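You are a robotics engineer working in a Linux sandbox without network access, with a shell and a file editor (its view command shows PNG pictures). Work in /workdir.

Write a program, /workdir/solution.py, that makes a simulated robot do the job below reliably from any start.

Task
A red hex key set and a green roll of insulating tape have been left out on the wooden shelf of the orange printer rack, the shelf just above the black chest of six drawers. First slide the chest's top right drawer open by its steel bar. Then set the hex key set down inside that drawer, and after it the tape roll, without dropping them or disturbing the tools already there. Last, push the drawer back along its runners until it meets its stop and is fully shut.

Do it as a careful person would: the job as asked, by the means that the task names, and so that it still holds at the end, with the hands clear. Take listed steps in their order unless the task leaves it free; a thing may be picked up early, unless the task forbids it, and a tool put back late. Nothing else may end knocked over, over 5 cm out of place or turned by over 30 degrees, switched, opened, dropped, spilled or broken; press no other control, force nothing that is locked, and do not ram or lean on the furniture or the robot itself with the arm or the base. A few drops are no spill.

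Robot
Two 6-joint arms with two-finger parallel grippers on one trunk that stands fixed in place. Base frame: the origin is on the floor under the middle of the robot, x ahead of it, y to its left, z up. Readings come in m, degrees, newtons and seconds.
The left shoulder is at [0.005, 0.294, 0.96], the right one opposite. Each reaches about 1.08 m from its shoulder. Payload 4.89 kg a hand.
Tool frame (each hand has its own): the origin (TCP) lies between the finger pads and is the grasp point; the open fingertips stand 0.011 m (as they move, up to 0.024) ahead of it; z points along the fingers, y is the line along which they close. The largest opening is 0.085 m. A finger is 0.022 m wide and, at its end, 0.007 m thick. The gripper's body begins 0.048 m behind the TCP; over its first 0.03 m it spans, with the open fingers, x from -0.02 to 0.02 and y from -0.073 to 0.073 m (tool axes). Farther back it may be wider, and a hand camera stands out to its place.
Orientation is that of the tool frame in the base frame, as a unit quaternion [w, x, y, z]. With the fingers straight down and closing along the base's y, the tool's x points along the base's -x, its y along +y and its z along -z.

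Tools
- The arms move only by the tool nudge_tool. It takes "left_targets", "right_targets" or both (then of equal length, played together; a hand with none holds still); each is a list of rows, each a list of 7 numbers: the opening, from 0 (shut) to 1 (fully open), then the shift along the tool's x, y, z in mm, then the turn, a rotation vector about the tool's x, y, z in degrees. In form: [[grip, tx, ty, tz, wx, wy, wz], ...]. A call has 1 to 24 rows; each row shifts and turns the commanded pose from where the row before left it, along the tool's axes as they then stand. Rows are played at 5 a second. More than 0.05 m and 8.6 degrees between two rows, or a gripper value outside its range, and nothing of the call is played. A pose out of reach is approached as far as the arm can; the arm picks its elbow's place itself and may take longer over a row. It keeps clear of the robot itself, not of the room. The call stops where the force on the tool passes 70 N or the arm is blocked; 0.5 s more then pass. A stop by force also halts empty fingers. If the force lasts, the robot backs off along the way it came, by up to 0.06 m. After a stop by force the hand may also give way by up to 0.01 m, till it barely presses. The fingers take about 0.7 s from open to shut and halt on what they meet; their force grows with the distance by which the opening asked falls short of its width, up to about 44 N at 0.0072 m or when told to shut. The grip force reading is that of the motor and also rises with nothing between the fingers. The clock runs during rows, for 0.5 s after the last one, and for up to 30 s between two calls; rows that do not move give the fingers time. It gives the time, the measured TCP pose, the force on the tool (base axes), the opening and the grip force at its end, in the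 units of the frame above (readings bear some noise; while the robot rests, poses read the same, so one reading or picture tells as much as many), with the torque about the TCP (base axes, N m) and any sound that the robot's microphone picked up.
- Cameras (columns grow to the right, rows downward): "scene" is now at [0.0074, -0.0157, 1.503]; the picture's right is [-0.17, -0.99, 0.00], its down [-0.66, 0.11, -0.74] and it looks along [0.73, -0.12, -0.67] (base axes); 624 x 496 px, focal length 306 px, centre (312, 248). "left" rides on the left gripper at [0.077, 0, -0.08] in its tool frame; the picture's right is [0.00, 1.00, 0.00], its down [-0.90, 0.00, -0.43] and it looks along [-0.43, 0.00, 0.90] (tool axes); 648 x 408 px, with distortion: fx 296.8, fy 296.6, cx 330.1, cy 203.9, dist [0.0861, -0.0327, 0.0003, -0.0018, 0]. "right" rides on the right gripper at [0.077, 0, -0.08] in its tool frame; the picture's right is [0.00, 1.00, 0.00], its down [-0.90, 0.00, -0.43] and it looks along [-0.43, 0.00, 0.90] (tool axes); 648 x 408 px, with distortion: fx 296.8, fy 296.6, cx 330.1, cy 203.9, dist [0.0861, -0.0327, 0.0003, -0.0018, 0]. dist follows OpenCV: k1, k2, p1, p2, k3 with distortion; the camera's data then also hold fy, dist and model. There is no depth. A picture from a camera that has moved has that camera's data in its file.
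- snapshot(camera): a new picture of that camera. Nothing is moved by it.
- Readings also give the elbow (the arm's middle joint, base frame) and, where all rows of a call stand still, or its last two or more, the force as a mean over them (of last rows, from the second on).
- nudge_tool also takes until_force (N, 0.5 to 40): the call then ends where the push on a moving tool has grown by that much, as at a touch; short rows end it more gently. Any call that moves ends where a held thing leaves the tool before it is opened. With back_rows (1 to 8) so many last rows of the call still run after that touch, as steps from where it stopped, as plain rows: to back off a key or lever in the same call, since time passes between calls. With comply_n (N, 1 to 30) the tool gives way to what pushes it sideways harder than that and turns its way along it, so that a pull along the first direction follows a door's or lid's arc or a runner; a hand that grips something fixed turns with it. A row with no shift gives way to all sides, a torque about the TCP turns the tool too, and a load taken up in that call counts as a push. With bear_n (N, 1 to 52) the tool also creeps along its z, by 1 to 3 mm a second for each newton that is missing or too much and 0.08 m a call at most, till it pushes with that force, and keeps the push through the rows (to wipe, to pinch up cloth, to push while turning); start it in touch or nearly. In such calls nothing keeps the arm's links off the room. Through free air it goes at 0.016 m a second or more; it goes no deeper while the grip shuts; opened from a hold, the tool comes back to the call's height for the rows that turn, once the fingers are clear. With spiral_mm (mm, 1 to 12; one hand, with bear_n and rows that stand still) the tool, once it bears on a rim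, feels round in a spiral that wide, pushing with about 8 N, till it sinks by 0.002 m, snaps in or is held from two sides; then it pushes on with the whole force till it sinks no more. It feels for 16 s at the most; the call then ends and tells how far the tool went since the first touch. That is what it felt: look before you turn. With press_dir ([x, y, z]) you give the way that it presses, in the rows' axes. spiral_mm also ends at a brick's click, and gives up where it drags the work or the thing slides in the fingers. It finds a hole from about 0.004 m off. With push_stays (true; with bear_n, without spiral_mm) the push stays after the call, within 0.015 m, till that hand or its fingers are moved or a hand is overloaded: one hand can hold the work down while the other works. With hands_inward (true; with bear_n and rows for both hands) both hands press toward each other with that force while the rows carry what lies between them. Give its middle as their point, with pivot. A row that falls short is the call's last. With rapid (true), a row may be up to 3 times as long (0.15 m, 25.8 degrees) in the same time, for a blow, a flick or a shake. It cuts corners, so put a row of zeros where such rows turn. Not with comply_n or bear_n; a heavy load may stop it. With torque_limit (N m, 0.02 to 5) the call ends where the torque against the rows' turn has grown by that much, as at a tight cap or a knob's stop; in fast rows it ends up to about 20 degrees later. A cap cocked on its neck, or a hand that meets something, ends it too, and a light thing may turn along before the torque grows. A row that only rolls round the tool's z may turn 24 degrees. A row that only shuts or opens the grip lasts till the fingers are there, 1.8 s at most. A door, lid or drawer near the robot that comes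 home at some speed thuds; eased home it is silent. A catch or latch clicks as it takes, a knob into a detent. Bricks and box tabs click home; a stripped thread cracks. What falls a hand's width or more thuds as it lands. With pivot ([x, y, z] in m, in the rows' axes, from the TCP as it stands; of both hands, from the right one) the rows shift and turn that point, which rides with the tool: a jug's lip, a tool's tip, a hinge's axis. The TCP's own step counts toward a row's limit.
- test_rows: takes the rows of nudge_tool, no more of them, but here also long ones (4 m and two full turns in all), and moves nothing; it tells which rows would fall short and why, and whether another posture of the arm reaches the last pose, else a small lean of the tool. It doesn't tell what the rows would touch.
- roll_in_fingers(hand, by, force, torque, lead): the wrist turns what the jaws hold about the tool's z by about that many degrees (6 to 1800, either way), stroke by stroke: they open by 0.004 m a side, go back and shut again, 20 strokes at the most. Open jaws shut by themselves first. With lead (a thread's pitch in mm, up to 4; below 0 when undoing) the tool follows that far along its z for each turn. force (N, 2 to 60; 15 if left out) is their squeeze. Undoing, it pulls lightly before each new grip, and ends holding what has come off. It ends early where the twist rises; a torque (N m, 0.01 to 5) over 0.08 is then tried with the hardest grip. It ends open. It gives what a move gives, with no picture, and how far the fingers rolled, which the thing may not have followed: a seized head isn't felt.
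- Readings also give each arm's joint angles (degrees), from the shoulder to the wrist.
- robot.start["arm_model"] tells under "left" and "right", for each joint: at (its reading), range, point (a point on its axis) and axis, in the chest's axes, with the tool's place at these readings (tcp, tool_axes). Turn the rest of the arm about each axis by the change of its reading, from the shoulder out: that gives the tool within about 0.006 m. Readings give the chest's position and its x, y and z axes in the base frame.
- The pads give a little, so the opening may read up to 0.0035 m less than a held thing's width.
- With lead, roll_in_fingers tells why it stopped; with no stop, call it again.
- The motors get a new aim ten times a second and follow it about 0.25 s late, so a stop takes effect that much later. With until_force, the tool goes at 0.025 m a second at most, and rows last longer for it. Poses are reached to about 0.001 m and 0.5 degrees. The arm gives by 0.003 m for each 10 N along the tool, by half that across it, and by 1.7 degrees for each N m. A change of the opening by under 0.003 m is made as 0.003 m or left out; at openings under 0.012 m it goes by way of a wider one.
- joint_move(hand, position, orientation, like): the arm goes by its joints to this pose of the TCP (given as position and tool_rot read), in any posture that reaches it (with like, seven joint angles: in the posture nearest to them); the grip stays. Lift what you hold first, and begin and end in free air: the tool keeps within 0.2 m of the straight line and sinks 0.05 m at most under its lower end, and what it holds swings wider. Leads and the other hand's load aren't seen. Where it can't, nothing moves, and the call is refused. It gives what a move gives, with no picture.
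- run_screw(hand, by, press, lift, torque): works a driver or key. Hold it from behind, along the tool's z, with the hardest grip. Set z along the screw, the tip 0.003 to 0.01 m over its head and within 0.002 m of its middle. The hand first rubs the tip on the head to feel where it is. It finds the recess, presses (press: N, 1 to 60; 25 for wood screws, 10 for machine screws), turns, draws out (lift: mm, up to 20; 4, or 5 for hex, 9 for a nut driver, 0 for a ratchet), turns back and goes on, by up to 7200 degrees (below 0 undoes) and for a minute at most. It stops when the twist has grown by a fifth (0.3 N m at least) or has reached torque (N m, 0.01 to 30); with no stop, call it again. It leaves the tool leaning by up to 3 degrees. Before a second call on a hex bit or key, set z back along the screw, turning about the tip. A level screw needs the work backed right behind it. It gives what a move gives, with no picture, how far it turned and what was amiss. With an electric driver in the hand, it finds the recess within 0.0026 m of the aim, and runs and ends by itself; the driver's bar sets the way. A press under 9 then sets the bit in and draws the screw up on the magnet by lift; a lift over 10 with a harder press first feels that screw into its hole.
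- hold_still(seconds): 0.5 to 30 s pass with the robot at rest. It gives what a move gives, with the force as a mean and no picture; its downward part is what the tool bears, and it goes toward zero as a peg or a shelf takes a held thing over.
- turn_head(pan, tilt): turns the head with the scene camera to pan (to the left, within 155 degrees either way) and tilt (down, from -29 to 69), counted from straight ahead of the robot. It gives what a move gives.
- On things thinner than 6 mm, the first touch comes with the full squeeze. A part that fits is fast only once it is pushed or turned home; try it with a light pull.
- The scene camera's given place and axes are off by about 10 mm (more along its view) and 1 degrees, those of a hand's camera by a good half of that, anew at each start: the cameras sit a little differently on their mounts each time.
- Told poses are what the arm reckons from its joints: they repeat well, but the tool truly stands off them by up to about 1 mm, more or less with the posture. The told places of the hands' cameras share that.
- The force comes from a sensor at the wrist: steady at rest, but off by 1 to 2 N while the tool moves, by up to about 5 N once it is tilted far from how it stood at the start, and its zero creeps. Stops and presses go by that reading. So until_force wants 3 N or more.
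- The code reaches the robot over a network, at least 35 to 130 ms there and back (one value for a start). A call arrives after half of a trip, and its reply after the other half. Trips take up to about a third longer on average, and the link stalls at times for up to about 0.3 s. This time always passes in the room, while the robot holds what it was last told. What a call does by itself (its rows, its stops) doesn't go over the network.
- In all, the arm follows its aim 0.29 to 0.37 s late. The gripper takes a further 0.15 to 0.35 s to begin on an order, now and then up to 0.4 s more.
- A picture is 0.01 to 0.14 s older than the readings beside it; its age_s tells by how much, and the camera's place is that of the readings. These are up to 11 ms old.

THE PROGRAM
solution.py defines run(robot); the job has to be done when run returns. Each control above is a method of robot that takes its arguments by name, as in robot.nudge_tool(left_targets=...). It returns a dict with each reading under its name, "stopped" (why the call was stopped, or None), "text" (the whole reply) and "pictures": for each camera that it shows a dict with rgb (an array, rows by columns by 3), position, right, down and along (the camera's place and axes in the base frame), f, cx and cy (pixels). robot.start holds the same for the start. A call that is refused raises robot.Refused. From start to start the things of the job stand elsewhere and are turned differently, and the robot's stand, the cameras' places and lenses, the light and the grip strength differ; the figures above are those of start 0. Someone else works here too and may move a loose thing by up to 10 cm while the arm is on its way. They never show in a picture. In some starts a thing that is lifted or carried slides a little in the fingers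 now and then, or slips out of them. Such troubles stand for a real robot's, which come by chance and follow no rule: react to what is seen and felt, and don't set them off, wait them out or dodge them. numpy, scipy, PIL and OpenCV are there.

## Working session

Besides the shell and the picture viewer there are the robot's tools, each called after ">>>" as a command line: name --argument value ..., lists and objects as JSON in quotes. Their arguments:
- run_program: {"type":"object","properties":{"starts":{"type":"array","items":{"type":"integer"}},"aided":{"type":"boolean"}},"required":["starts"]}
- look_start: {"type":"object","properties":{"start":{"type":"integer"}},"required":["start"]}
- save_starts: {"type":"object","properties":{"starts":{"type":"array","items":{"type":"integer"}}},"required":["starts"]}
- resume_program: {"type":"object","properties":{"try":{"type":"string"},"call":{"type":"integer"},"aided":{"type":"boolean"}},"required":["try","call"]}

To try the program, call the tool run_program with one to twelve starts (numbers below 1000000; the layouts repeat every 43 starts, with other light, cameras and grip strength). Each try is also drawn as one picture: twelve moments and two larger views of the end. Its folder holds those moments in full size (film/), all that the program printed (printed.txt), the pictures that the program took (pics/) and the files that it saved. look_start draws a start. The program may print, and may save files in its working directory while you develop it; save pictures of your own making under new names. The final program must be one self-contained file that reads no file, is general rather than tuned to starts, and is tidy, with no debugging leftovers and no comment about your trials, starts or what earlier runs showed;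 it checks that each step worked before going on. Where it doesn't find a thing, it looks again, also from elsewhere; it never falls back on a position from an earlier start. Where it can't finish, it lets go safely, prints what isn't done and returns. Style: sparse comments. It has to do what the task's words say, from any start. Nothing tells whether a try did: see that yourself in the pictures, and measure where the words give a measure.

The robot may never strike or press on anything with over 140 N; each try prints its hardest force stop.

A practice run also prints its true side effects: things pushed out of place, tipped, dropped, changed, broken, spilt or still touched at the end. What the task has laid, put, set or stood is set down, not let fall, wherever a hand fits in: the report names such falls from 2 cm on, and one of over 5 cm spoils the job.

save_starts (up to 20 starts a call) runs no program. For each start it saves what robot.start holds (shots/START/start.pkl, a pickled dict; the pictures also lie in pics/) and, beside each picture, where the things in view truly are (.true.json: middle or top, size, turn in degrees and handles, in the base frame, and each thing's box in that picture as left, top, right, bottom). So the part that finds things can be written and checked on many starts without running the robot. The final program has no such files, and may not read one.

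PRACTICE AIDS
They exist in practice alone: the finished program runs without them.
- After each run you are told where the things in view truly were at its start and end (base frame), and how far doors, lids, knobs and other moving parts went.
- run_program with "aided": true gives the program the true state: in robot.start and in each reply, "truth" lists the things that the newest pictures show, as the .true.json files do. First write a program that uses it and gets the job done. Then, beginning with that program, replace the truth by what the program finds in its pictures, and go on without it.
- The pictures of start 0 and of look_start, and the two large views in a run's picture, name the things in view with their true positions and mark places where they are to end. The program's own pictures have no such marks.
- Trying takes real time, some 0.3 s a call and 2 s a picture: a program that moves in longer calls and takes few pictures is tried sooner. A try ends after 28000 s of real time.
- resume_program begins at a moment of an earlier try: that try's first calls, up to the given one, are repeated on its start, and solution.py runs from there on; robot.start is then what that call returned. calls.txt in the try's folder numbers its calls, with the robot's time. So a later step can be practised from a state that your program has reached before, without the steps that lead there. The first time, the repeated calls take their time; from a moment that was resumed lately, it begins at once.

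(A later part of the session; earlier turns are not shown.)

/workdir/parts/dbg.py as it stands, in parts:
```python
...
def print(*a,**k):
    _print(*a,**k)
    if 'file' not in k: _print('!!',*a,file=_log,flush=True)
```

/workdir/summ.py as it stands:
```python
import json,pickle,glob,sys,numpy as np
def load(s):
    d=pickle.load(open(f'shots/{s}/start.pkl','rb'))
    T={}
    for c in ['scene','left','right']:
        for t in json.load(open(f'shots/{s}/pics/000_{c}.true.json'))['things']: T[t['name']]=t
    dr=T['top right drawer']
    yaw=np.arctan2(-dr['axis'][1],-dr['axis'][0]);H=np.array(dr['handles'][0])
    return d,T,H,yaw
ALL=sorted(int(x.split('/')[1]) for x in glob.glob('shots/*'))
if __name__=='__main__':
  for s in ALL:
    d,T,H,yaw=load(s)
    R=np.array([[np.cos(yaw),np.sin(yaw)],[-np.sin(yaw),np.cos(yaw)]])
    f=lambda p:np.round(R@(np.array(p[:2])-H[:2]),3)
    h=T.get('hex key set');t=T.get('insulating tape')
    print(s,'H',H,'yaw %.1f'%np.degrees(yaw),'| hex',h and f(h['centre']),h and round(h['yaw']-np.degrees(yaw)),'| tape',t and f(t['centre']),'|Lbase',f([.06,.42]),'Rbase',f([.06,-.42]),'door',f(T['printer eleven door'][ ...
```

```bash
cd /workdir && cat parts/p4_see.py
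```

```text
# ---------------------------------------------------------------- finding the rack

def ramp(values, low, high):
    return np.clip((values - low) / (high - low), 0, 1).astype(np.float32)


def site_at(x, y, heading):
    return pose([x, y, 0], turn(Z, heading))


def rack_colours(view, blur):
    """How orange, blue, black and steel-bright each pixel is."""
    r, g, b = view.rgb.transpose(2, 0, 1)
    grey = view.rgb.mean(2)
    layers = [ramp((r - np.maximum(g, b)) / (r + 30), 0.25, 0.45), ramp((b - np.maximum(r, g)) / (b + 30), 0.2, 0.4),
              ramp(grey, 65, 35), ramp(view.rgb.min(2), 35, 110)]
    return cv2.GaussianBlur(np.dstack(layers), (0, 0), blur)


def bar_marks(y, z, clear):
    """Points (x, y, z, weight) that are bright on a bar and dark beside it."""
    on = grid([0], y + np.linspace(-1, 1, 13) * (BAR_HALF - 0.3 * clear), [z], [1])
    beside = [(on + [dx, 0, dz, 0]) * [1, 1, 1, -0.25] for dx, dz in clear * np.array([(1, 1), (1, -1), (-1, 1), (-1, -1)])]
    ends = [(0, y + sign * (BAR_HALF + d * clear), z, weight)
            for sign in (1, -1) for d, weight in ((-0.3, 2), (0.3, -2), (1.5, -1), (-1.5, 1))]
    return np.vstack([on, *beside, ends])


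def rack_marks(clear):
    """For each colour layer, the points (x, y, z, weight) where the rack shows it or does not."""
    length = np.linspace(-0.2, 0.8, 15)
    beams = [grid([-0.02], length, [middle + side * (0.039 + d * clear)], [weight])
             for middle in (0.885, 0.311) for side in (1, -1) for d, weight in ((-0.8, 0.5), (0.8, -0.5))]
    upright = grid([-0.025], [0.865, 0.915], np.linspace(0.15, 1.3, 12), [1])
    chest = grid([FRONT_X], np.linspace(-0.22, 0.76, 10), [0.55, 0.7], [0.5])
    bars = [bar_marks(y, BAR_Z - k * DRAWER_PITCH, clear) for y in (0, COLUMN_Y) for k in range(3)]
    return [np.vstack(beams), upright, chest, np.vstack(bars)]


def support(view, layer, sites, marks):
    """The weighted sum of the layer over the marks, for each of the rack's poses."""
    values, seen = view.sample(np.ascontiguousarray(layer), apply(sites, marks[:, :3]))
    return (values * seen) @ marks[:, 3]


def find_rack(views):
    """The rack's pose from pictures in the base frame, or None if they leave it in doubt."""
    soft = [rack_colours(v, 2.5) for v in views]
    sharp = [rack_colours(v, 1.0) for v in views]

    def total(sites, colours, marks):
        return sum(support(v, c[..., k], np.array(sites), m) for v, c in zip(views, colours) for k, m in enumerate(marks))

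    length = np.linspace(-1.2, 1.2, 17)
    beams = np.vstack([grid([-0.02], length, [0.885, 0.311], [1]), grid([-0.02], length, [0.6], [-0.5])])
    lines = [site_at(d * np.cos(np.radians(a)), d * np.sin(np.radians(a)), a)
             for a in np.arange(-135, 135.1, 1.5) for d in np.arange(0.4, 1.3, 0.015)]
    line = lines[np.argmax(total(lines, soft, [beams]))]

    wide, fine = rack_marks(0.016), rack_marks(0.009)
    offsets = grid(np.arange(-0.03, 0.031, 0.01), np.arange(-1.5, 1.5, 0.015), [0])
    scores = total([line @ pose(o) for o in offsets], soft, wide)
    best = offsets[np.argmax(scores)]
    rival = offsets[np.argmax(np.where(np.abs(offsets[:, 1] - best[1]) > 0.25, scores, -np.inf))]
    fits = []
    for offset in (best, rival):
        fit = np.array([offset[0], offset[1], 0])
        for colours, marks in ((soft, wide), (sharp, fine)):
            fit, score = climb(lambda v: total([line @ site_at(*v)], colours, marks)[0], fit, [0.008, 0.01, 0.7])
        fits.append((score, line @ site_at(*fit)))
    (score, site), (second, _) = sorted(fits, key=lambda f: -f[0])
    DBG.append((score, second))
    return site if score > 45 and score > 1.2 * second else None


def refine_rack(view):
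    """The correction to the rack's frame from a close picture of the shut chest."""
    fit = np.zeros(3)
    for blur, clear, span in ((4, 0.016, 1.0), (1.5, 0.008, 0.25)):
        colours, marks = rack_colours(view, blur), rack_marks(clear)

        def total(fits):
            sites = np.array([site_at(*f) for f in fits])
            return sum(support(view, colours[..., k], sites, marks[k]) for k in (0, 3))

        fits = fit + span * grid(*(np.linspace(-a, a, 13) for a in (0.03, 0.03, 3.6)))
        fit = fits[np.argmax(total(fits))]
    return site_at(*climb(lambda v: total([v])[0], fit, [0.001, 0.001, 0.1])[0])


def find_bar(view, near, far):
    """How far out the drawer's bar is seen between two bounds and how far aside, or None."""
    def score(places, layer, clear):
        return support(view, layer, np.array([pose([-out, y, 0]) for out, y in places]), bar_marks(0, BAR_Z, clear))

    soft, sharp = (rack_colours(view, blur)[..., 3] for blur in (4, 1.5))
    places = grid(np.arange(near, far, 0.003), np.arange(-0.021, 0.022, 0.003))
    place = places[np.argmax(score(places, soft, 0.014))]
    place, found = climb(lambda v: score([v], sharp, 0.008)[0], place, [0.003, 0.003])
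    DBG.append(('bar', place, found))
    return place if found > 8 else None


# ---------------------------------------------------------------- finding the things

HEX_SET, TAPE = "hex key set", "tape roll"
# Length, width, height and the radius of the corners.
SIZES = {HEX_SET: (0.105, 0.034, 0.028, 0.002), TAPE: (0.062, 0.062, 0.019, 0.031)}
SHELF_ZONE = np.array([(-0.03, 0.30), (0.20, 0.64)])
BEAM = [[(-0.028, -0.003), (-3, 3), (0.84, 0.93)]]
SHELF = [[(-0.004, 1), (-3, 3), (SHELF_Z - 0.001, SHELF_Z)]]


class Thing:
    """A thing lying on a surface at height level."""

    def __init__(self, name, level, x=0.0, y=0.0, heading=0.0):
        self.name, self.level, self.middle = name, level, np.array([x, y])
        self.length, self.width, self.height, self.corner = SIZES[name]
        self.round = self.width == self.length
        self.heading = 0.0 if self.round else heading
        self.misfit = 0.0

    def outline(self):
        """Points round its bottom and its top."""
        angles = np.radians(np.arange(5, 360, 10))
        ways = np.c_[np.cos(angles), np.sin(angles)]
        rim = self.corner * ways + np.sign(ways) * (np.array([self.length, self.width]) / 2 - self.corner)
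        points = np.vstack([np.c_[rim, np.full(len(rim), z)] for z in (0, self.height)])
        return apply(pose([*self.middle, self.level], turn(Z, self.heading)), points)

    def cylinders(self):
        """A row of upright cylinders that fills it."""
        along = np.unique(np.linspace(-1, 1, 8) * (self.length - self.width) / 2)
        middles = self.middle + np.outer(along, turn(Z, self.heading)[:2, 0])
        return [(x, y, self.width / 2, self.level + self.height) for x, y in middles]

    def gap_to(self, points):
        """How far points lie from the thing, seen from above."""
        local = (points[..., :2] - self.middle) @ turn(Z, self.heading)[:2, :2]
        outside = np.abs(local) - np.array([self.length, self.width]) / 2 + self.corner
        return np.linalg.norm(np.maximum(outside, 0), axis=-1) + np.minimum(outside.max(-1), 0) - self.corner


def finger_pixels(view, rays):
    half, tip = view.opening / 2, tip_reach(view.opening)
    boxes = [[(-0.015, 0.015), sorted((sign * (half - 0.003), sign * (half + thick))), (-0.06, end)]
             for sign in (1, -1) for thick, end in ((0.013, tip + 0.003), (0.045, tip - 0.025))]
    return shows_box(apply(np.linalg.inv(view.tool), view.frame[:3, 3]), rays @ view.tool[:3, :3], boxes)


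def hull_mask(pixels, shape):
    corners = cv2.convexHull(np.clip(np.rint(pixels), -2000, 2000).astype(np.int32))
    return cv2.fillConvexPoly(np.zeros(shape, np.uint8), corners, 1) > 0, cv2.contourArea(corners)


def fit_outline(view, name, level, pixels, ground, unknown):
    """The thing whose outline best encloses the pixels, or None; ground is where they point to."""
    angles = np.radians(np.arange(0, 360, 15))
    ways = np.stack([np.cos(angles), np.sin(angles)])
    extent = (pixels @ ways).max(0)
    middle = ground.mean(0)
    axis = np.linalg.eigh(np.cov(ground.T))[1][:, 1]
    scale = np.linalg.norm(view.frame[:3, 3] - [*middle, level]) / view.picture["f"]

    def out_of_sight(points):
        ends = np.clip(points[(points @ ways).argmax(0)], 0, np.array(unknown.shape[::-1]) - 1).astype(int)
        return unknown[ends[:, 1], ends[:, 0]]

    def misses(v, cut):
        *lie, halo = v
        miss = extent - halo - (view.pixels(Thing(name, level, *lie).outline()) @ ways).max(0)
        return scale * np.r_[np.where(cut & (miss < 0), 0.02 * miss, miss), 1.5 * (halo - 0.4)]

    guess, cut = [*middle, np.degrees(np.arctan2(axis[1], axis[0])), 0.4], out_of_sight(pixels)
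    for _ in range(2):
        found = least_squares(misses, guess, args=(cut,), x_scale=[0.01, 0.01, 10, 3],
                              loss="soft_l1", f_scale=0.001, max_nfev=25)
        thing = Thing(name, level, *found.x[:3])
        thing.misfit = np.sqrt((found.fun ** 2).sum() / max((~cut).sum() - 3, 1)) + 0.006 * cut.mean() ** 6
        outline = view.pixels(thing.outline())
        guess, cut = found.x, cut | out_of_sight(outline)
    expected, area = hull_mask(outline, unknown.shape)
    expected &= ~unknown
    filled = expected & hull_mask(pixels, unknown.shape)[0]
    DBG.append((expected.sum() / max(area, 1), filled.sum() / max(expected.sum(), 1)))
    return thing if thing.misfit < 0.004 and filled.sum() > max(0.7 * expected.sum(), 0.35 * area) else None


def find_thing(view, name, level, zone, floor=None):
    """The thing on the surface at this level, within the zone's x and y ranges, or None.

    With an earlier map of the floor, it is only looked for where that was bare.
    """
    rays, origin = view.rays(), view.frame[:3, 3]
    ground = origin[:2] + rays[..., :2] * ((level + 0.014 - origin[2]) / np.minimum(rays[..., 2:], -1e-3))
    inside = ((ground > zone[:, 0] - 0.06) & (ground < zone[:, 1] + 0.06)).all(-1)
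    beam = shows_box(origin, rays, BEAM) & ~shows_box(origin, rays, SHELF)
    hidden = finger_pixels(view, rays) | beam | ~inside
    hidden[[0, -1]] = hidden[:, [0, -1]] = True
    if (~hidden).sum() < 500:
        return None
    rgb = cv2.GaussianBlur(view.rgb, (0, 0), 0.8)
    grey = np.median(rgb[~hidden], 0) + 5
    r, g, b = (rgb * np.clip(grey.mean() / grey, 0.8, 1.25)).transpose(2, 0, 1)
    if name == HEX_SET:
        coloured = r - np.maximum(g, b) - np.abs(g - b) > 0.22 * (r + 25)
    else:
        coloured = g - np.maximum(r, b) > 0.16 * (g + 25)
    _, labels, stats, _ = cv2.connectedComponentsWithStats((coloured & ~hidden).astype(np.uint8))
    blobs = [k for k in np.argsort(-stats[:, 4])[:9] if k and stats[k, 4] >= 30]
    middles = {k: ground[labels == k].mean(0) for k in blobs}
    groups = set()
    for k in blobs:
        near = [j for j in blobs if np.linalg.norm(middles[j] - middles[k]) < 0.06]
        groups |= {frozenset(near)} | {frozenset((k, j)) for j in near}
    unknown = cv2.dilate(hidden.astype(np.uint8), np.ones((5, 5))) > 0
    members = [np.isin(labels, list(group)) for group in groups]
    fits = [fit_outline(view, name, level, np.argwhere(member)[:, ::-1], ground[member], unknown)
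            for member in members if np.ptp(ground[member], axis=0).max() > 0.035]
    fits = [f for f in fits if f and ((f.middle > zone[:, 0]) & (f.middle < zone[:, 1])).all()]
    fits = [f for f in fits if floor is None or (floor.room_at(f.outline()) > 0).mean() > 0.7]
    return min(fits, key=lambda f: f.misfit, default=None)


def see_both(view, name):
    """The named thing and the other one, where the picture shows them on the shelf."""
    return [find_thing(view, n, SHELF_Z, SHELF_ZONE) for n in sorted(SIZES, key=lambda n: n != name)]


class Floor:
    """The bare part of the open drawer's floor, from a picture taken above it."""
    CELL = 0.0025

    def __init__(self, view, out):
        self.corner, self.added = np.array([INNER_X - out, -INNER_Y]), []
        xs, ys = np.arange(INNER_X - out, 0, self.CELL), np.arange(-INNER_Y, INNER_Y, self.CELL)
        points = grid(xs, ys, [FLOOR_Z]).reshape(len(xs), len(ys), 3)
        image, seen = view.sample(np.log(cv2.GaussianBlur(view.rgb, (0, 0), 1.2) + 20), points)
        rays = points - view.frame[:3, 3]
        walls = np.vstack([drawer_boxes(out)[:4], BEAM])
        walls[:, 2, 0] = np.maximum(walls[:, 2, 0], FLOOR_Z + 0.02)
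        seen &= ~finger_pixels(view, rays) & ~shows_box(view.frame[:3, 3], rays, walls)

        def smooth(cells):
            weight = cv2.GaussianBlur(seen.astype(np.float32), (0, 0), cells)[..., None]
            return cv2.GaussianBlur(image * seen[..., None], (0, 0), cells) / np.maximum(weight, 1e-3)

        bare = seen & (np.abs(smooth(0.8) - smooth(3)).max(-1) < 0.07)
        by_wall = (points[..., 0] < xs[0] + 0.035) | (np.abs(points[..., 1]) > INNER_Y - 0.015)
        self.room, self.room_from_tools = (
            self.CELL * cv2.distanceTransform(free.astype(np.uint8), cv2.DIST_L2, 5)
            for free in (np.pad(bare, 1), np.pad(bare | by_wall, 1, constant_values=True)))

    def cells(self, points):
        cells = np.rint((points[..., :2] - self.corner) / self.CELL).astype(int) + 1
        return tuple(np.moveaxis(np.clip(cells, 0, np.array(self.room.shape) - 1), -1, 0))

    def room_at(self, points):
        """How far it is from these points to the nearest thing, unseen part or wall."""
        return np.min([self.room[self.cells(points)]] + [thing.gap_to(points) for thing in self.added], 0)


DBG = []
```

```bash
cd /workdir && cat parts/p5_plan.py
```

```text
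# ---------------------------------------------------------------- planning the work

AMPLE = 0.04
BAR_OPENING, STAND_OFF = 0.028, 0.08
LEVEL_GRIP = np.array([[0.0, 0, 1], [1, 0, 0], [0, 1, 0]])
BAR_LIES = grid(np.arange(-45, 46, 15), [-8, 0, 5, 20, 35, 50, 62], [0, 180])
BAR_AXES = np.array([turn(Y, pitch) @ turn(Z, yaw) @ LEVEL_GRIP @ turn(Z, roll) for yaw, pitch, roll in BAR_LIES])


def backed(tool, by):
    return tool @ pose(-by * Z)


def finger_lead(axes):
    """How far the fingertips stand toward the rack from the TCP while they are round the bar."""
    return np.abs(axes[0]) @ [0.011, BAR_OPENING / 2 + 0.007, tip_reach(BAR_OPENING)]


def bar_grip(out, axes):
    """The tool round the bar, with its fingertips just short of the drawer's front."""
    return backed(pose([-out, 0, BAR_Z], axes), max(finger_lead(axes) + 0.002 - FRONT_X, 0) / axes[0, 2])


def plan_slide(hand, site, start, end):
    """The worth and the stages (tool axes, where it ends) of a way to slide the drawer by its bar."""
    stations = np.linspace(start, end, 9)
    planners = [Planner(hand, site, np.vstack([ROOM, drawer_boxes(out)[1:]])) for out in stations]
    grips = np.array([bar_grip(0, axes) for axes in BAR_AXES])

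    def room(k, back=0.0):
        tools = shifted(backed(grips, back), -stations[k] * X)
        return np.minimum(planners[k].along(tools[:, None], BAR_OPENING, tips=False), AMPLE)

    rooms = np.array([room(k) for k in range(len(stations))])
    first = np.minimum(np.minimum.accumulate(rooms), room(0, STAND_OFF))
    last = np.minimum(np.minimum.accumulate(rooms[::-1])[::-1], room(-1, STAND_OFF))
    # Square and low-pitched grips are best; the beam allows steep ones only once the drawer is partly out.
    awkward = 0.00008 * np.abs(BAR_LIES[:, 0]) + 0.00002 * np.abs(BAR_LIES[:, 1])
    change = np.abs(BAR_LIES[:, None] - BAR_LIES) @ [0.00004, 0.00001, 1] + 0.002 * (1 - np.eye(len(grips)))
    worth = (np.minimum(first[:, :, None], last[:, None]) + 0.2 * (first[:, :, None] + last[:, None])
             - awkward[:, None] - awkward - change)
    for index in np.argsort(-worth, axis=None)[:20]:
        k, a, b = np.unravel_index(index, worth.shape)
        swing = between([bar_grip(stations[k], BAR_AXES[n]) for n in (a, b)])
        least = min(first[k, a], last[k, b])
        if least > 0.005 and planners[k].along([swing], BAR_OPENING, tips=False)[0] > 0.7 * least:
            stages = [(BAR_AXES[a], stations[k])] if a != b else []
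            return worth[k, a, b], stages + [(BAR_AXES[b], end)]
    return -1, None


# A grip's lean: its tilt about the line along which the fingers close, its roll across that line,
# and how far it is from the thing's middle.
EASY_LEANS = grid(np.arange(-36, 37, 12), [0], [0])
HARD_LEANS = {HEX_SET: grid(np.arange(-48, 49, 12), [-18, -9, 0, 9, 18], [-0.04, -0.025, 0, 0.025, 0.04]),
              TAPE: grid(np.arange(-56, 57, 8), [-5, 0, 5], [0])}
HOVER, LIFT, LOWERING, RELEASE = 0.1, 0.045, 0.04, 0.016


def lying(middles, spins, level):
    """Frames at these places, turned about the vertical."""
    frames = np.tile(np.eye(4), (len(spins), 1, 1))
    frames[:, :3, :3] = Rotation.from_rotvec(np.outer(spins, Z), degrees=True).as_matrix()
    frames[:, :2, 3], frames[:, 2, 3] = middles, level
    return frames


def thing_grips(thing, frames, lean):
    """Tool poses round the thing where it lies in these frames, with the fingers closing along their y."""
    axes = turn(Y, lean[0]) @ turn(X, lean[1]) @ DOWN
    # The fingertips' lower corners come to the thing's middle, just clear of the surface.
    corner = axes @ [-0.008 * axes[2, 0], 0, tip_reach(thing.width)]
    height = 0.0025 + np.abs(axes[2]) @ [0.011, thing.width / 2 + 0.008, tip_reach(thing.width)]
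    return frames @ pose([lean[2] - corner[0], -corner[1], height], axes)


def pick_grips(thing, spins, lean):
    return thing_grips(thing, lying(thing.middle, spins, thing.level), lean)


def finger_points(opening):
    return grid([-0.011, 0, 0.011], np.outer([1, -1], [opening / 2, opening / 2 + 0.008]).ravel(),
                tip_reach(opening) - np.array([0, 0.016, 0.032]))


def pick_choices(planner, thing, lean):
    """Ways (worth, spin, opening) to take the thing off the shelf."""
    spins = np.arange(0, 360, 15) if thing.round else thing.heading + np.array([0, 180])
    grips = pick_grips(thing, spins, lean)
    paths = np.stack([backed(grips, HOVER), backed(grips, HOVER / 2), grips, shifted(grips, LIFT * Z)], 1)
    span = thing.width + thing.height * np.sin(np.radians(abs(lean[1])))
    choices = []
    for opening in np.unique(np.minimum(thing.width + np.array([0.008, 0.013, 0.02, 0.032]), FULL_OPENING)):
        fingers = np.maximum(apply(grips, finger_points(opening)), [-np.inf, -np.inf, thing.level + 0.016])
        spare = np.minimum(planner.gap(fingers), (opening - span) / 2)
        if (spare > 0.002).any():
            room = np.minimum(planner.along(paths, opening, tips=False), AMPLE)
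            worths = room + spare + 2 * np.minimum(room - 0.012, 0) + 3 * np.minimum(spare - 0.006, 0)
            choices += [(worths[k], spins[k], opening) for k in np.flatnonzero((room > 0.003) & (spare > 0.002))]
    best = {spin: (worth, spin, opening) for worth, spin, opening in sorted(choices)}
    return sorted(best.values(), reverse=True)


def free_spots(floor, name):
    """Places (x, y, spin) where the thing fits on bare floor, and the room round it."""
    thing = Thing(name, 0)
    inner = grid(np.linspace(-0.35, 0.35, 7) * thing.length, np.linspace(-0.35, 0.35, 3) * thing.width, [0])
    spots = grid(np.arange(floor.corner[0] + 0.04, -0.06, 0.015), np.arange(-0.2, 0.21, 0.015), np.arange(0, 360, 30))
    room = floor.room_at(apply(lying(spots[:, :2], spots[:, 2], 0), np.vstack([thing.outline()[:36:3], inner]))).min(1)
    return spots[room > 0.005], room[room > 0.005]


def place_choices(planner, floor, thing, spots, room, lean):
    """The worth of setting the thing down at each spot, and the joint angles there."""
    opening = thing.width + RELEASE
    grips = thing_grips(thing, lying(spots[:, :2], spots[:, 2], FLOOR_Z), lean)
    room = np.minimum(room, floor.room_at(apply(grips, finger_points(opening))).min(1))
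    paths = np.stack([shifted(grips, up * Z) for up in (0, 0.1, 0.2)], 1)
    gap = np.full(len(spots), -1.0)
    if (room > 0.005).any():
        gap[room > 0.005] = planner.along(paths[room > 0.005], opening, tips=False)
    # A tool in the drawer may stand as high as its sides, so the hand's body keeps off them too.
    balls = hand_balls(opening, tips=False)
    centres = apply(grips, balls[:, :3])
    beside = floor.room_from_tools[floor.cells(centres)]
    spare = (np.hypot(beside, np.maximum(centres[..., 2] - FLOOR_Z - 0.09, 0)) - balls[:, 3]).min(1)
    worth = np.minimum(gap, 0.03) + np.minimum(room, 0.025) + np.minimum(spare, 0.02) + 2 * np.minimum(spare - 0.005, 0)
    return np.where(gap > 0.008, worth, -1), planner.joints(grips)


def plan_carry(planner, thing, spin, lean, spot):
    """The clearance and the poses of a low way from the lifted thing to just over its spot in the drawer."""
    start = np.array([*thing.middle, thing.level + LIFT, spin])
    short = (spot[2] - spin + 180) % 360 - 180
    ways = []
    for swing, out, part, over in itertools.product((short, short - 360 * np.sign(short)), (-0.09, -0.15, -0.22),
                                                    (0.2, 0, 0.5), (0.88, start[2])):
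        corners = [start, (out, max(start[1] + 0.4 * out, 0.3), start[2], spin + part * swing),
                   (*spot[:2], over, spin + swing), (*spot[:2], FLOOR_Z + LOWERING, spin + swing)]
        ways.append(np.vstack([np.linspace(a, b, 10)[1:] for a, b in zip(corners, corners[1:])]))
    steps = np.concatenate(ways)
    frames = lying(steps[:, :2], steps[:, 3], steps[:, 2])
    paths = thing_grips(thing, frames, lean).reshape(len(ways), -1, 4, 4)
    load = apply(frames, Thing(thing.name, 0).outline()[:36:3])
    gaps = np.minimum(planner.along(paths, thing.width), planner.gap(load).reshape(len(ways), -1).min(1))
    lengths = np.abs(np.diff(ways, axis=1)).sum(1) @ [0.01, 0.01, 0, 0.00002]
    best = np.argmax(np.minimum(gaps, 0.03) - lengths)
    return gaps[best], paths[best]


class Transfer(NamedTuple):
    hand: str
    spin: float
    lean: np.ndarray
    opening: float
    spot: np.ndarray
    carry: np.ndarray


def reaches(body, thing, obstacles, floor, leans):
    """Free spots for the thing, and for each arm and lean the ways to pick it and the worth of each spot."""
    spots, room = free_spots(floor, thing.name)
    if not len(spots):
        raise Trouble(f"no bare spot in the drawer for the {thing.name}")
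    picks = []
    for hand, lean in itertools.product(HANDS, leans):
        planner = body.planner(hand, obstacles)
        awkward = np.abs(lean) @ [0.0003, 0.001, 0.3]
        choices = [(worth - awkward, *rest) for worth, *rest in pick_choices(planner, thing, lean)]
        picks += [(planner, lean, choices)] if choices else []
    picks.sort(key=lambda p: -p[2][0][0])
    return spots, [(planner, lean, choices, *place_choices(planner, floor, thing, spots, room, lean))
                   for planner, lean, choices in picks[:24]]


def crowding(body, tape, floor, spots):
    """How much the tape roll's best spot loses with the hex key set at each of these."""
    others, ways = reaches(body, tape, [], floor, EASY_LEANS)
    if not ways:
        return 0
    worths = np.max([picks[0][0] + worths for _, _, picks, worths, _ in ways], 0)
    left = [(worths - 2 * np.maximum(0.065 - Thing(HEX_SET, FLOOR_Z, *spot).gap_to(others), 0)).max() for spot in spots]
    return worths.max() - np.array(left)


def transfers(body, thing, neighbour, floor, leans):
    """The best few ways (worth, Transfer) with these leans."""
    spots, ways = reaches(body, thing, floor.added + ([neighbour] if neighbour else []), floor, leans)
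    loss = crowding(body, neighbour, floor, spots) if thing.name == HEX_SET and neighbour and ways else 0
    pairs = []
    for planner, lean, picks, worths, joints in ways:
        for worth, spin, opening in picks[:12]:
            there = planner.joints(pick_grips(thing, [spin], lean))[0]
            totals = (worth + worths - loss - 0.003 * effort(joints, there)
                      - 0.002 * effort(there, body.joints(planner.hand)))
            pairs += [(totals[k], planner, spin, lean, opening, spots[k])
                      for k in np.argsort(-totals)[:3] if worths[k] > -0.5]
    plans = []
    for total, planner, spin, lean, opening, spot in sorted(pairs, key=lambda p: -p[0])[:60]:
        if plans and total < max(p[0] for p in plans):
            break
        gap, carry = plan_carry(planner, thing, spin, lean, spot)
        if gap > 0.006:
            plans.append((total + min(gap - 0.02, 0), Transfer(planner.hand, spin, lean, opening, spot, carry)))
    return plans


def plan_transfer(body, thing, neighbour, floor):
    """How to take the thing from the shelf to a bare spot in the drawer."""
    plans = transfers(body, thing, neighbour, floor, EASY_LEANS)
    if all(worth < 0.06 for worth, _ in plans):
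        plans += transfers(body, thing, neighbour, floor, HARD_LEANS[thing.name])
    if not plans:
        raise Trouble(f"neither arm can take the {thing.name} to the drawer")
    DBG.append(max(p[0] for p in plans))
    return max(plans, key=lambda p: p[0])[1]
```

```bash
cd /workdir && cat parts/p6_task.py
```

```text
# ---------------------------------------------------------------- the job

WIDE_OPEN = 0.31


class Job(Body):
    def __init__(self, robot):
        super().__init__(robot)
        self.floor = None

    def find_chest(self):
        pictures = self.robot.start["pictures"]
        for hand in HANDS:
            correction, score = calibrate(pictures[hand], tool_pose(self.robot.start, hand))
            self.mount[hand] = correction if score > 0.25 else np.eye(4)
        views = [View(p, told_frame(p) @ self.mount[name]) for name, p in pictures.items()]
        site = find_rack(views)
        for pan, tilt in ((0, 35), (45, 40), (-40, 40), (90, 40), (-90, 40)):
            if site is not None:
                break
            self.now = self.robot.turn_head(pan=pan, tilt=tilt)
            picture = self.robot.snapshot(camera="scene")["pictures"]["scene"]
            views.append(View(picture, told_frame(picture)))
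            site = find_rack(views)
        if site is None:
            raise Trouble("the chest was not found")
        self.site = site
        for view in self.bar_looks([self.plan_slide(WIDE_OPEN)[0]]):
            correction = refine_rack(view)
            view.frame = np.linalg.inv(correction) @ view.frame
            if find_bar(view, -0.01, 0.01) is not None:
                self.site = self.site @ correction
                return
        raise Trouble("the drawer's bar was not found")

    # -- the drawer

    def bar_looks(self, hands=HANDS):
        points = grid([-self.drawer_out], np.linspace(-0.16, 0.16, 9), BAR_Z + np.array([-0.08, 0, 0.08]))
        steepness = 35 if self.drawer_out < 0.1 else 50
        return self.looks(points, turn(Y, steepness) @ X, (0.26, 0.31, 0.36), hands)

    def locate_bar(self, span):
        """Check by eye how far the drawer stands out."""
        for view in self.bar_looks():
            place = find_bar(view, max(self.drawer_out - span, -0.01), min(self.drawer_out + span, TRAVEL + 0.01))
            if place is not None:
                if abs(place[0] - self.drawer_out) > 0.011:
                    self.drawer_out = max(place[0], 0)
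                return
        raise Trouble("the drawer's bar was not found")

    def plan_slide(self, end):
        plans = []
        for out in end - np.array([0, 0.02, 0.04] if end else [0]):
            for hand in HANDS:
                worth, stages = plan_slide(hand, self.site, self.drawer_out, out)
                if stages:
                    aside = abs(shoulder(hand)[1] - self.site[1, 3])
                    plans.append((worth - 0.3 * (end - out) - 0.015 * aside, hand, stages))
        if not plans:
            raise Trouble("neither arm can move the drawer")
        DBG.append(max(p[0] for p in plans))
        return max(plans, key=lambda p: p[0])[1:]

    def touch_front(self, hand, axes):
        """Feel for the shut drawer's front and correct the rack's place by it."""
        goal = self.tool(hand)
        goal[0, 3] = FRONT_X - finger_lead(axes) + 0.012
        if self.follow(hand, [goal], 0.004, until_force=4):
            self.site = self.site @ pose((self.tool(hand)[0, 3] + finger_lead(axes) - FRONT_X) * X)

    def slide(self, hand, end):
        """Grip the bar, move the drawer along its runners and let go."""
        idle = self.force(hand)
        if abs(self.grip(hand, 0) - BAR_WIDTH) > 0.005:
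            raise Trouble("the fingers missed the bar")
        began = self.tool(hand)[:2, 3]
        origin = began[0] + self.drawer_out

        def push(by, step, **options):
            stopped = self.follow(hand, [shifted(self.tool(hand), by * X)], step, **options)
            self.drawer_out = origin - self.tool(hand)[0, 3]
            if stopped or abs(self.width(hand) - BAR_WIDTH) > 0.005:
                raise Trouble(f"the drawer did not follow the hand ({stopped or 'the bar slipped out'})")
            return (idle - self.force(hand))[0]

        drag = 0
        for _ in range(3):
            rest = self.drawer_out - max(end, 0.006)
            if abs(rest) > 0.005:
                drag = push(rest, 0.012, comply_n=6)
        if end == 0:
            for _ in range(12):
                before = self.drawer_out
                if push(0.003, 0.0006) > drag + 7 and before - self.drawer_out < 0.001:
                    break
            else:
                raise Trouble("the drawer met no stop")
        self.follow(hand, [shifted(self.tool(hand), 0.0002 * (self.force(hand) - idle))])
        pulled, aside = began - self.tool(hand)[:2, 3]
        if pulled > 0.12 and abs(aside) < 0.06 * pulled:
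            # The runners tell the rack's heading better than the pictures do.
            self.site = self.site @ site_at(0, 0, np.degrees(aside / pulled))
        self.grip(hand, BAR_OPENING)

    def move_drawer(self, end):
        hand, stages = self.plan_slide(end)
        grips = [bar_grip(out, axes) for axes, out in [(stages[0][0], self.drawer_out), *stages]]
        if self.asked[hand] != BAR_OPENING:
            self.grip(hand, BAR_OPENING)
        self.travel(hand, backed(grips[0], STAND_OFF), between(grips, 0.05, 20))
        try:
            if self.drawer_out == 0:
                self.reach(hand, [backed(grips[0], 0.02)], 0.02)
                self.touch_front(hand, stages[0][0])
            for axes, out in stages:
                if self.follow(hand, [bar_grip(self.drawer_out, axes)], 0.012, 5):
                    raise Trouble("the hand was stopped at the bar")
                self.slide(hand, out)
        finally:
            if self.asked[hand] != BAR_OPENING:
                self.grip(hand, BAR_OPENING)
            self.follow(hand, [backed(self.tool(hand), STAND_OFF)], 0.02)

    def open_drawer(self):
        self.find_chest()
        for _ in range(3):
            try:
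                self.move_drawer(WIDE_OPEN)
            except Trouble as trouble:
                print(trouble)
            self.locate_bar(TRAVEL)
            if self.drawer_out > WIDE_OPEN - 0.05:
                return
        raise Trouble("the drawer did not come open")

    def shut_drawer(self):
        for _ in range(3):
            try:
                self.locate_bar(0.05)
                self.move_drawer(0)
                if self.drawer_out < 0.005:
                    return
            except Trouble as trouble:
                print(trouble)
        raise Trouble("the drawer could not be pushed to its stop")

    # -- the things

    def drawer_looks(self):
        points = grid(np.linspace(INNER_X + 0.03 - self.drawer_out, -0.06, 5), np.linspace(-0.2, 0.22, 9), [FLOOR_Z])
        return self.looks(points, -Z, (0.32, 0.37, 0.42))

    def survey_drawer(self):
        for view in self.drawer_looks():
            self.floor = Floor(view, self.drawer_out)
            if len(free_spots(self.floor, HEX_SET)[0]) > 30:
                return
        if self.floor is None:
            raise Trouble("the inside of the drawer could not be seen")

    def in_drawer(self, name):
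        """Whether the thing now lies where the drawer's floor was bare."""
        zone = np.array([(INNER_X - self.drawer_out, 0), (-INNER_Y, INNER_Y)])
        for view in self.drawer_looks():
            thing = find_thing(view, name, FLOOR_Z, zone, self.floor)
            if thing:
                self.floor.added.append(thing)
                return True
        return False

    def on_shelf(self, name):
        """The thing and its neighbour as they lie on the shelf, or None for what is not seen."""
        points = grid(np.linspace(-0.01, 0.19, 5), np.linspace(0.25, 0.56, 7), [SHELF_Z])
        for view in self.looks(points, -Z, (0.28, 0.33, 0.38)):
            thing, neighbour = see_both(view, name)
            if thing:
                return thing, neighbour
        return None, None

    def close_in(self, thing, neighbour):
        """Bring the open fingers round the thing, and start anew if it is seen to move; gives the plan."""
        for _ in range(6):
            plan = plan_transfer(self, thing, neighbour, self.floor)
            hand, spin = plan.hand, plan.spin
            grip = pick_grips(thing, [spin], plan.lean)[0]
            if self.asked[hand] != plan.opening:
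                self.grip(hand, plan.opening)
            self.travel(hand, backed(grip, HOVER), [grip, *plan.carry[::2]])
            for back, allowed in ((HOVER / 2, 0.013), (0, 0.005), (None, 0.008)):
                seen, beside = see_both(self.view(hand), thing.name)
                if seen is None and back is None:
                    return plan
                if seen is None:
                    self.reach(hand, [backed(grip, HOVER)])
                    raise Trouble(f"the {thing.name} is no longer where it was seen")
                swing = (seen.heading - thing.heading + 90) % 180 - 90
                moved = np.linalg.norm(seen.middle - thing.middle) > allowed or abs(swing) > 10
                thing, spin = seen, spin + swing
                if beside and back is not None:
                    moved |= neighbour is None or np.linalg.norm(beside.middle - neighbour.middle) > 0.015
                    neighbour = beside
                if moved:
                    break
                if back is None:
                    return plan
                grip = pick_grips(thing, [spin], plan.lean)[0]
                if back:
                    self.reach(hand, [backed(grip, back)], 0.02)
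                else:
                    self.follow(hand, [backed(grip, HOVER / 2 - 0.01), grip], 0.006, until_force=5)
                    if gap_between(self.tool(hand), grip)[0] > 0.006:
                        break
            self.reach(hand, [backed(self.tool(hand), 0.03), backed(grip, HOVER)], 0.02)
        raise Trouble(f"the fingers could not be brought round the {thing.name}")

    def laden(self, hand):
        return self.asked[hand] == 0 and self.width(hand) > 0.01

    def set_down(self, hand, height):
        """Lower what is held till it is borne, with the tool at about this height, and release it."""
        goal = self.tool(hand)
        goal[2, 3] = height - 0.02
        touched = self.follow(hand, [goal], 0.004, until_force=4)
        if self.laden(hand) and self.tool(hand)[2, 3] > height + 0.006:
            # It has slid in the fingers or hangs askew: a firmer touch lays it flat.
            touched = self.follow(hand, [goal], 0.002, until_force=6)
        if not self.laden(hand):
            raise Trouble("the load slipped out of the fingers")
        if not touched:
            raise Trouble("nothing was felt under the load")
        self.grip(hand, min(self.width(hand) + RELEASE, FULL_OPENING))

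    def put_back(self, hand, way, height):
        """Carry the load back along its way and set it down on the shelf."""
        nearest = np.argmin([np.linalg.norm(p[:3, 3] - self.tool(hand)[:3, 3]) for p in way])
        self.reach(hand, way[max(nearest - 1, 0)::-1], 0.02)
        self.set_down(hand, height)

    def withdraw(self, hand):
        """Lift the empty hand over what lies on the shelf or in the drawer, and open it."""
        tool = self.tool(hand)
        over_shelf = tool[0, 3] > -0.06 and tool[2, 3] > SHELF_Z
        rise = max((SHELF_Z + 0.11 if over_shelf else 0.87) - tool[2, 3], 0)
        ways = [np.linspace(tool, end, 6)[1:] for end in (shifted(tool, rise * Z), backed(tool, rise))]
        upward, backward = self.planner(hand).along(ways, self.asked[hand], tips=False)
        self.follow(hand, ways[int(upward < min(backward, 0.005))][-1:], 0.025)
        self.grip(hand, FULL_OPENING)

    def transfer(self, thing, neighbour):
        plan = self.close_in(thing, neighbour)
        hand = plan.hand
        if abs(self.grip(hand, 0) - thing.width) > 0.009:
            self.grip(hand, plan.opening)
            self.withdraw(hand)
            raise Trouble(f"the fingers missed the {thing.name}")
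        taken = self.tool(hand)
        way = [shifted(taken, LIFT * Z), *plan.carry]
        try:
            self.reach(hand, way, 0.025)
            self.set_down(hand, way[-1][2, 3] - LOWERING)
        except Trouble:
            self.grip(hand, 0)
            if not self.laden(hand):
                raise Trouble(f"the {thing.name} slipped out of the fingers") from None
            self.put_back(hand, way, taken[2, 3])
            raise
        finally:
            if not self.laden(hand):
                self.withdraw(hand)

    def stow(self, name):
        if self.floor is None:
            self.survey_drawer()
        for _ in range(6):
            thing, neighbour = self.on_shelf(name)
            try:
                if thing:
                    self.transfer(thing, neighbour)
            except Trouble as trouble:
                if any(map(self.laden, HANDS)):
                    raise
                print(trouble)
                continue
            if self.in_drawer(name):
                return
            if thing is None:
                raise Trouble("it is seen neither on the shelf nor in the drawer")
        raise Trouble("every attempt failed")


def run(robot):
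    job = Job(robot)
    steps = {"open the drawer": job.open_drawer,
             f"put the {HEX_SET} in the drawer": lambda: job.stow(HEX_SET),
             f"put the {TAPE} in the drawer": lambda: job.stow(TAPE),
             "shut the drawer": job.shut_drawer}
    can_go_on = True
    for name, step in steps.items():
        try:
            if not can_go_on:
                raise Trouble("an earlier step failed")
            step()
        except (Trouble, robot.Refused) as trouble:
            print(f"Not done: {name} ({trouble})")
            can_go_on &= job.drawer_out > WIDE_OPEN - 0.05 and not any(map(job.laden, HANDS))
```

```bash
cd /workdir && ls runs | tail -30 && cat parts/dbg.py && cat lg.py && d=$(ls -d runs/*_start201 | tail -1) && head -c 5000 $d/printed.txt
```

```text
010_start22
010_start27
010_start28
010_start39
010_start5
010_start6
011_start133
011_start136
011_start137
011_start138
011_start140
011_start141
011_start142
011_start143
011_start144
011_start145
011_start146
011_start148
012_start192
012_start193
012_start195
012_start196
012_start197
012_start198
012_start201
012_start202
012_start203
012_start205
012_start206
012_start207


import pickle as _pk, time as _tm
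_n=Body.nudge;_log=open('log.txt','w')
def _p(*a): print(*a,file=_log,flush=True)
np.set_printoptions(suppress=True,precision=4,linewidth=200)
def _nudge(self,hand,rows,**o):
    r=_n(self,hand,rows,**o);L=self.now
    _p('  t',L['time_s'],hand[0],len(rows),self.tool(hand)[:3,3],'F',self.force(hand).round(1),'w',L[hand+'_opening'],np.degrees(self.joints(hand)).round().astype(int),o or '',(r or '')[:110],*[l for l in L['text'].split('\n') if 'sound' in l or 'reach' in l or 'heard' in l or 'short' in l])
    return r
Body.nudge=_nudge
_v=Body.view;_k=[0]
def _view(self,camera):
    v=_v(self,camera);_k[0]+=1
    _pk.dump(dict(picture=v.picture,frame=v.frame,site=self.site,out=self.drawer_out,now={k:x for k,x in self.now.items() if k!='pictures'},camera=camera,mount=self.mount[camera]),open('v%02d.pkl'%_k[0],'wb'))
    _p('view',_k[0],camera,'site',self.site[:2,3],round(np.degrees(np.arctan2(self.site[1,0],self.site[0,0])),2),'out %.4f'%self.drawer_out);return v
Body.view=_view
def _wrap(name,fmt):
    f=globals()[name]
    def g(*a,**k):
        r=f(*a,**k);_p(name,fmt(r,*a));return r
    globals()[name]=g
_wrap('find_thing',lambda t,v,n,*a:n[:3]+(' %s h%.1f mis %.1f'%(t.middle,t.heading,t.misfit*1000) if t else ' None'))
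_wrap('find_bar',lambda r,*a:(r,DBG[-1][2]))
_wrap('find_rack',lambda r,*a:DBG[-1])
_wrap('calibrate',lambda r,*a:(r[0][:3,3],r[1]))
_wrap('refine_rack',lambda r,*a:(r[:2,3],np.degrees(r[1,0])))
_wrap('plan_transfer',lambda r,*a:(r[:5],DBG[-1]))
_sd=Job.set_down
def _set_down(self,hand,height):
    self.view(hand)
    _sd(self,hand,height);_p('set_down high by %.1f mm'%(1000*(self.tool(hand)[2,3]-height)))
Job.set_down=_set_down
_print=print
def print(*a,**k):
    _print(*a,**k)
    if 'file' not in k: _print('!!',*a,file=_log,flush=True)
import sys,re,glob
from summ import load
import numpy as np
for r in sorted(glob.glob('runs/%s_start*'%sys.argv[1]),key=lambda r:int(r.split('start')[1])):
    n=int(r.split('start')[1]);L=open(r+'/log.txt').read().split('\n');d,T,H,yaw=load(n%43)
    v=[l for l in L if l.startswith('view')][1];m=re.search(r'site \[(.*)\] (\S+)',v);e=np.array(m[1].split(),float)-H[:2]
    F=max(np.linalg.norm(np.array(re.search(r'F \[(.*?)\]',l)[1].split(),float)) for l in L if l.startswith('  t'))
    plans=[re.sub(r'np\.\w+|array|[(),\']|\s+(?=\s)|(?<=\.\d\d\d)\d+','',l[14:]) for l in L if l.startswith('plan_tr')]
    print(n,'site err',(e*1000).round(1),'%.2f'%(float(m[2])-np.degrees(yaw)),'Fmax %.0f'%F,'views',sum(l.startswith('view') for l in L),'bar',[round(float(re.findall(r'[\d.]+',l)[-1]),1) for l in L if l.startswith('find_bar')],'high',[l.split()[3] for l in L if l.startswith('set_down')],'drawer-mis',[l.split()[-1] for l in L if l.startswith('find_thing') and '[-0.1' in l])
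    if len(sys.argv)>2: print('     ',' | '.join(plans))
    for l in L:
        if l.startswith('!!') or 'sound' in l or 'heard' in l or ('stopped' in l and 'until_force' not in l): print('    ',l[:230])
the drawer did not follow the hand (stopped in row 7 (right hand): the held thing left the tool; the commanded pose is now the measured one)
```

```bash
cd /workdir && sed -n 1,48p runs/012_start201/log.txt | cut -c1-230
```

```text
calibrate (array([0.0026, 0.0041, 0.0033]), np.float64(0.5311806201934814))
calibrate (array([ 0.0004, -0.0025,  0.0079]), np.float64(0.7012877464294434))
find_rack (np.float64(215.7794400596316), np.float64(110.33700733764448))
  t 6.0 r 10 [-0.1846  0.0001  0.9572] F [ 0.6 -1.5  0.2] w 0.085 [-45  13 123 167  63 -37]  
view 1 right site [ 0.816  -0.6503] -0.33 out 0.0000
refine_rack (array([0.0037, 0.005 ]), np.float64(0.5563760447954246))
find_bar (array([ 0.0001, -0.0001]), np.float64(11.798457010931543))
  t 8.5 r 1 [-0.1885 -0.003   0.9568] F [ 0.3 -1.6  0. ] w 0.0277 [-45  13 123 167  63 -37]  
  t 12.9 r 17 [-0.079   0.0007  0.7621] F [ 1.8 -3.6  0.7] w 0.0277 [-43  78  93 261  46  90]  
  t 14.3 r 3 [-0.0205  0.0001  0.7619] F [ 1.4 -3.1  1.1] w 0.0277 [-39  80  84 254  51  90]  
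  t 16.7 r 10 [ 0.0035 -0.0006  0.7626] F [ 0.6 -2.4  2. ] w 0.0277 [-37  80  80 250  53  90] {'until_force': 4} stopped in row 9 (right hand): the force on the tool changed by as much as was asked; the commanded pose now l
  t 17.7 r 1 [-0.0003  0.0003  0.7615] F [ 2.2 -3.5  1.3] w 0.0277 [-37  80  80 251  53  90]  
  t 19.0 r 1 [-0.0003  0.0002  0.7617] F [ 2.7 -3.4  2.4] w 0.0117 [-37  80  81 251  53  90]  
  t 21.1 r 7 [-0.0708  0.0009  0.7619] F [21.2 -1.5  1.4] w 0.0117 [-42  78  92 260  47  90] {'comply_n': 6} 
  t 22.1 r 1 [-0.0778  0.0006  0.7618] F [21.3 -2.9  1.8] w 0.0121 [-43  78  93 261  47  90] {'comply_n': 6} 
  t 23.0 r 1 [-0.0779  0.0006  0.7618] F [11.1 -3.5  1.5] w 0.0121 [-43  78  93 261  47  90]  
  t 25.0 r 1 [-0.0778  0.0007  0.7618] F [ 2.3 -2.9  0.7] w 0.0277 [-43  78  93 261  47  90]  
  t 27.3 r 8 [-0.0871 -0.0027  0.7674] F [ 1.1 -2.1  0.9] w 0.0277 [-45  53 109 196  42  52]  
  t 28.7 r 1 [-0.0835 -0.0031  0.7738] F [14.1 -3.4 15.7] w 0.0125 [-45  53 108 196  41  53]  
  t 30.4 r 20 [-0.136  -0.0041  0.7777] F [ 0.7 -2.5  0.6] w 0.0 [-48  47 116 191  42  46] {'comply_n': 6} stopped in row 7 (right hand): the held thing left the tool; the commanded pose is now the measured one
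  t 32.0 r 1 [-0.1351 -0.0034  0.779 ] F [ 0.5 -1.8  0.3] w 0.0281 [-48  47 116 191  42  46]  
  t 33.7 r 5 [-0.1961 -0.0242  0.826 ] F [ 1.  -2.1  0.3] w 0.0281 [-56  36 125 180  39  36]  
!! the drawer did not follow the hand (stopped in row 7 (right hand): the held thing left the tool; the commanded pose is now the measured one)
  t 37.1 r 13 [-0.2763 -0.0005  0.8521] F [ 0.4 -1.6  0.3] w 0.0281 [-60  31 143 209  45 134]  
view 2 right site [ 0.8196 -0.6453] 0.23 out 0.1300
find_bar (array([0.1099, 0.001 ]), np.float64(12.176666922448803))
  t 41.0 r 14 [-0.1801 -0.0233  0.813 ] F [ 0.4 -2.1  0.9] w 0.0281 [-54  41 123 188  37  40]  
  t 43.1 r 7 [-0.1175 -0.0027  0.7671] F [ 1.2 -2.8  0.9] w 0.0281 [-47  51 114 197  40  50]  
  t 44.4 r 1 [-0.1164 -0.0025  0.7682] F [ 3.3 -2.4  4.5] w 0.0121 [-47  51 113 197  40  50]  
  t 48.6 r 17 [-0.3122 -0.0017  0.7685] F [20.7  0.8  4.4] w 0.0121 [-69  40 142 186  33  15] {'comply_n': 6} 
  t 49.5 r 1 [-0.3123 -0.0017  0.7686] F [ 5.5 -1.   1.1] w 0.0121 [-69  40 142 186  33  15]  
  t 51.3 r 1 [-0.3122 -0.003   0.7686] F [ 1.1 -2.2  0.5] w 0.0281 [-69  40 142 186  33  15]  
  t 53.0 r 5 [-0.3771 -0.0246  0.8123] F [ 1.  -2.3  0.4] w 0.0281 [-80  23 146 157  34  -4]  
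  t 56.6 r 14 [-0.3694 -0.0002  0.9213] F [ 0.4 -1.3 -0.5] w 0.0281 [-60  -6 139 146  68 -57]  
view 3 right site [ 0.8196 -0.6453] -0.0 out 0.3057
find_bar (array([0.3036, 0.0008]), np.float64(12.232048430632338))
  t 62.4 r 24 [-0.2018  0.0065  0.9543] F [ 0.2 -0.7 -0.1] w 0.0281 [-38  13 109 134  80 134]  
  t 63.5 r 2 [-0.1932  0.0099  0.9547] F [ 0.1 -0.4  0. ] w 0.0281 [-37  14 108 134  81 144]  
view 4 right site [ 0.8196 -0.6453] -0.0 out 0.3057
  t 66.8 r 11 [-0.0584  0.2953  1.1675] F [-0.2 -1.9  1.2] w 0.0281 [-16  11  92 134  58 160]  
view 5 right site [ 0.8196 -0.6453] -0.0 out 0.3057
find_thing hex [0.033  0.4578] h162.5 mis 0.5
find_thing tap [0.0531 0.3032] h0.0 mis 0.4
plan_transfer (('right', np.float64(162.4897977136607), array([12,  0,  0]), np.float64(0.066), array([ -0.1477,   0.055 , 120.    ])), np.float64(0.10836108040352037))
  t 71.1 r 1 [-0.0585  0.2954  1.1676] F [ 0.2 -1.9  1. ] w 0.0659 [-16  11  92 134  58 160]  
  t 73.0 l 5 [-0.4018  0.7044  1.1774] F [ 0.2 -0.4  1.1] w 0.085 [30  0 85 85 90  0]  
  t 78.8 r 24 [-0.0155  0.4402  1.1652] F [ 0.  -0.9  0.2] w 0.0659 [ -1  22  72 120  68   7]  
  t 84.3 r 24 [0.0105 0.4656 1.0706] F [-0.4 -0.3  0.2] w 0.0659 [   9   38   53  102   96 -154]  
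```

```bash
cd /workdir && cat > t_jump.py <<'E'
import re,glob,numpy as np
out=[]
for f in sorted(glob.glob('runs/01[012]_start*/log.txt')):
    L=[l for l in open(f) if l.startswith('  t')]
    P=[]
    for l in L:
        m=re.match(r'  t (\S+) (\w) (\d+) \[(.*?)\] F \[(.*?)\] w (\S+)',l)
        P.append((m[2],np.array(m[4].split(),float),np.array(m[5].split(),float),float(m[6])))
    js=[]
    for a,b in zip(P,P[1:]):
        if a[0]==b[0] and abs(a[3]-0.028)<0.002 and abs(b[3]-0.012)<0.003 and abs(b[1][2]-0.765)<0.02:
            js.append('%.1f/%.0f'%(1000*np.linalg.norm((b[1]-a[1])[[0,2]]),np.linalg.norm(b[2]-a[2])))
    print(f.split('/')[1],*js)
E
python3 t_jump.py
```

```text
010_start18 0.2/2 0.8/2 0.3/1 0.8/3
010_start2 1.0/1 0.7/4 1.6/2 2.2/4
010_start22 0.4/1 0.9/3 0.5/2 1.4/2
010_start27 0.4/1 1.5/1 0.1/1 0.6/3
010_start28 0.0/1 1.1/3 0.6/3 1.8/2
010_start39 0.9/1 1.2/4 0.1/1 0.3/1
010_start5 0.1/1 1.7/4 0.9/2 0.0/2
010_start6 0.5/1 1.6/5 0.3/1 1.1/3
011_start133 0.2/0 3.3/7 0.4/1 0.6/3
011_start136 0.8/3 0.6/2 1.2/3 2.6/9
011_start137 1.0/0 0.5/3 0.6/3 1.3/6
011_start138 0.4/1 0.9/3 0.0/0 0.1/1
011_start140 0.0/1 1.1/3 0.4/1 2.1/3
011_start141 1.2/3 1.8/4 1.0/3 2.4/6
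011_start142 0.5/1 0.6/3 0.6/2 1.0/1
011_start143 0.7/1 0.2/1 0.6/3 1.2/2
011_start144 0.6/2 1.2/3 0.5/2 2.0/4
011_start145 1.0/1 0.2/1 0.4/1 0.4/0
011_start146 2.2/4 2.5/5 0.2/1 1.4/4
011_start148 0.1/1 0.7/4 0.0/0 1.1/3
012_start192 0.7/1 1.2/3 0.3/0 1.1/7
012_start193 0.4/0 0.4/2 0.9/3 0.2/1
012_start195 0.1/1 0.2/1 0.6/1 0.8/2
012_start196 0.6/3 0.3/1 1.1/1 2.3/4
012_start197 2.0/4 2.2/5 0.6/1 0.3/3
012_start198 1.2/1 1.6/4 0.2/0 0.9/2
012_start201 0.2/1 7.3/20 1.6/4 1.4/6 0.2/0
012_start202 0.6/2 0.1/0 0.7/2 0.4/1
012_start203 1.0/3 2.8/5 0.4/2 0.5/3
012_start205 0.9/3 0.6/3 0.9/4 0.4/1
012_start206 0.6/2 2.1/4 0.2/1 1.3/1
012_start207 1.1/2 2.9/6 0.6/4 0.9/1
```

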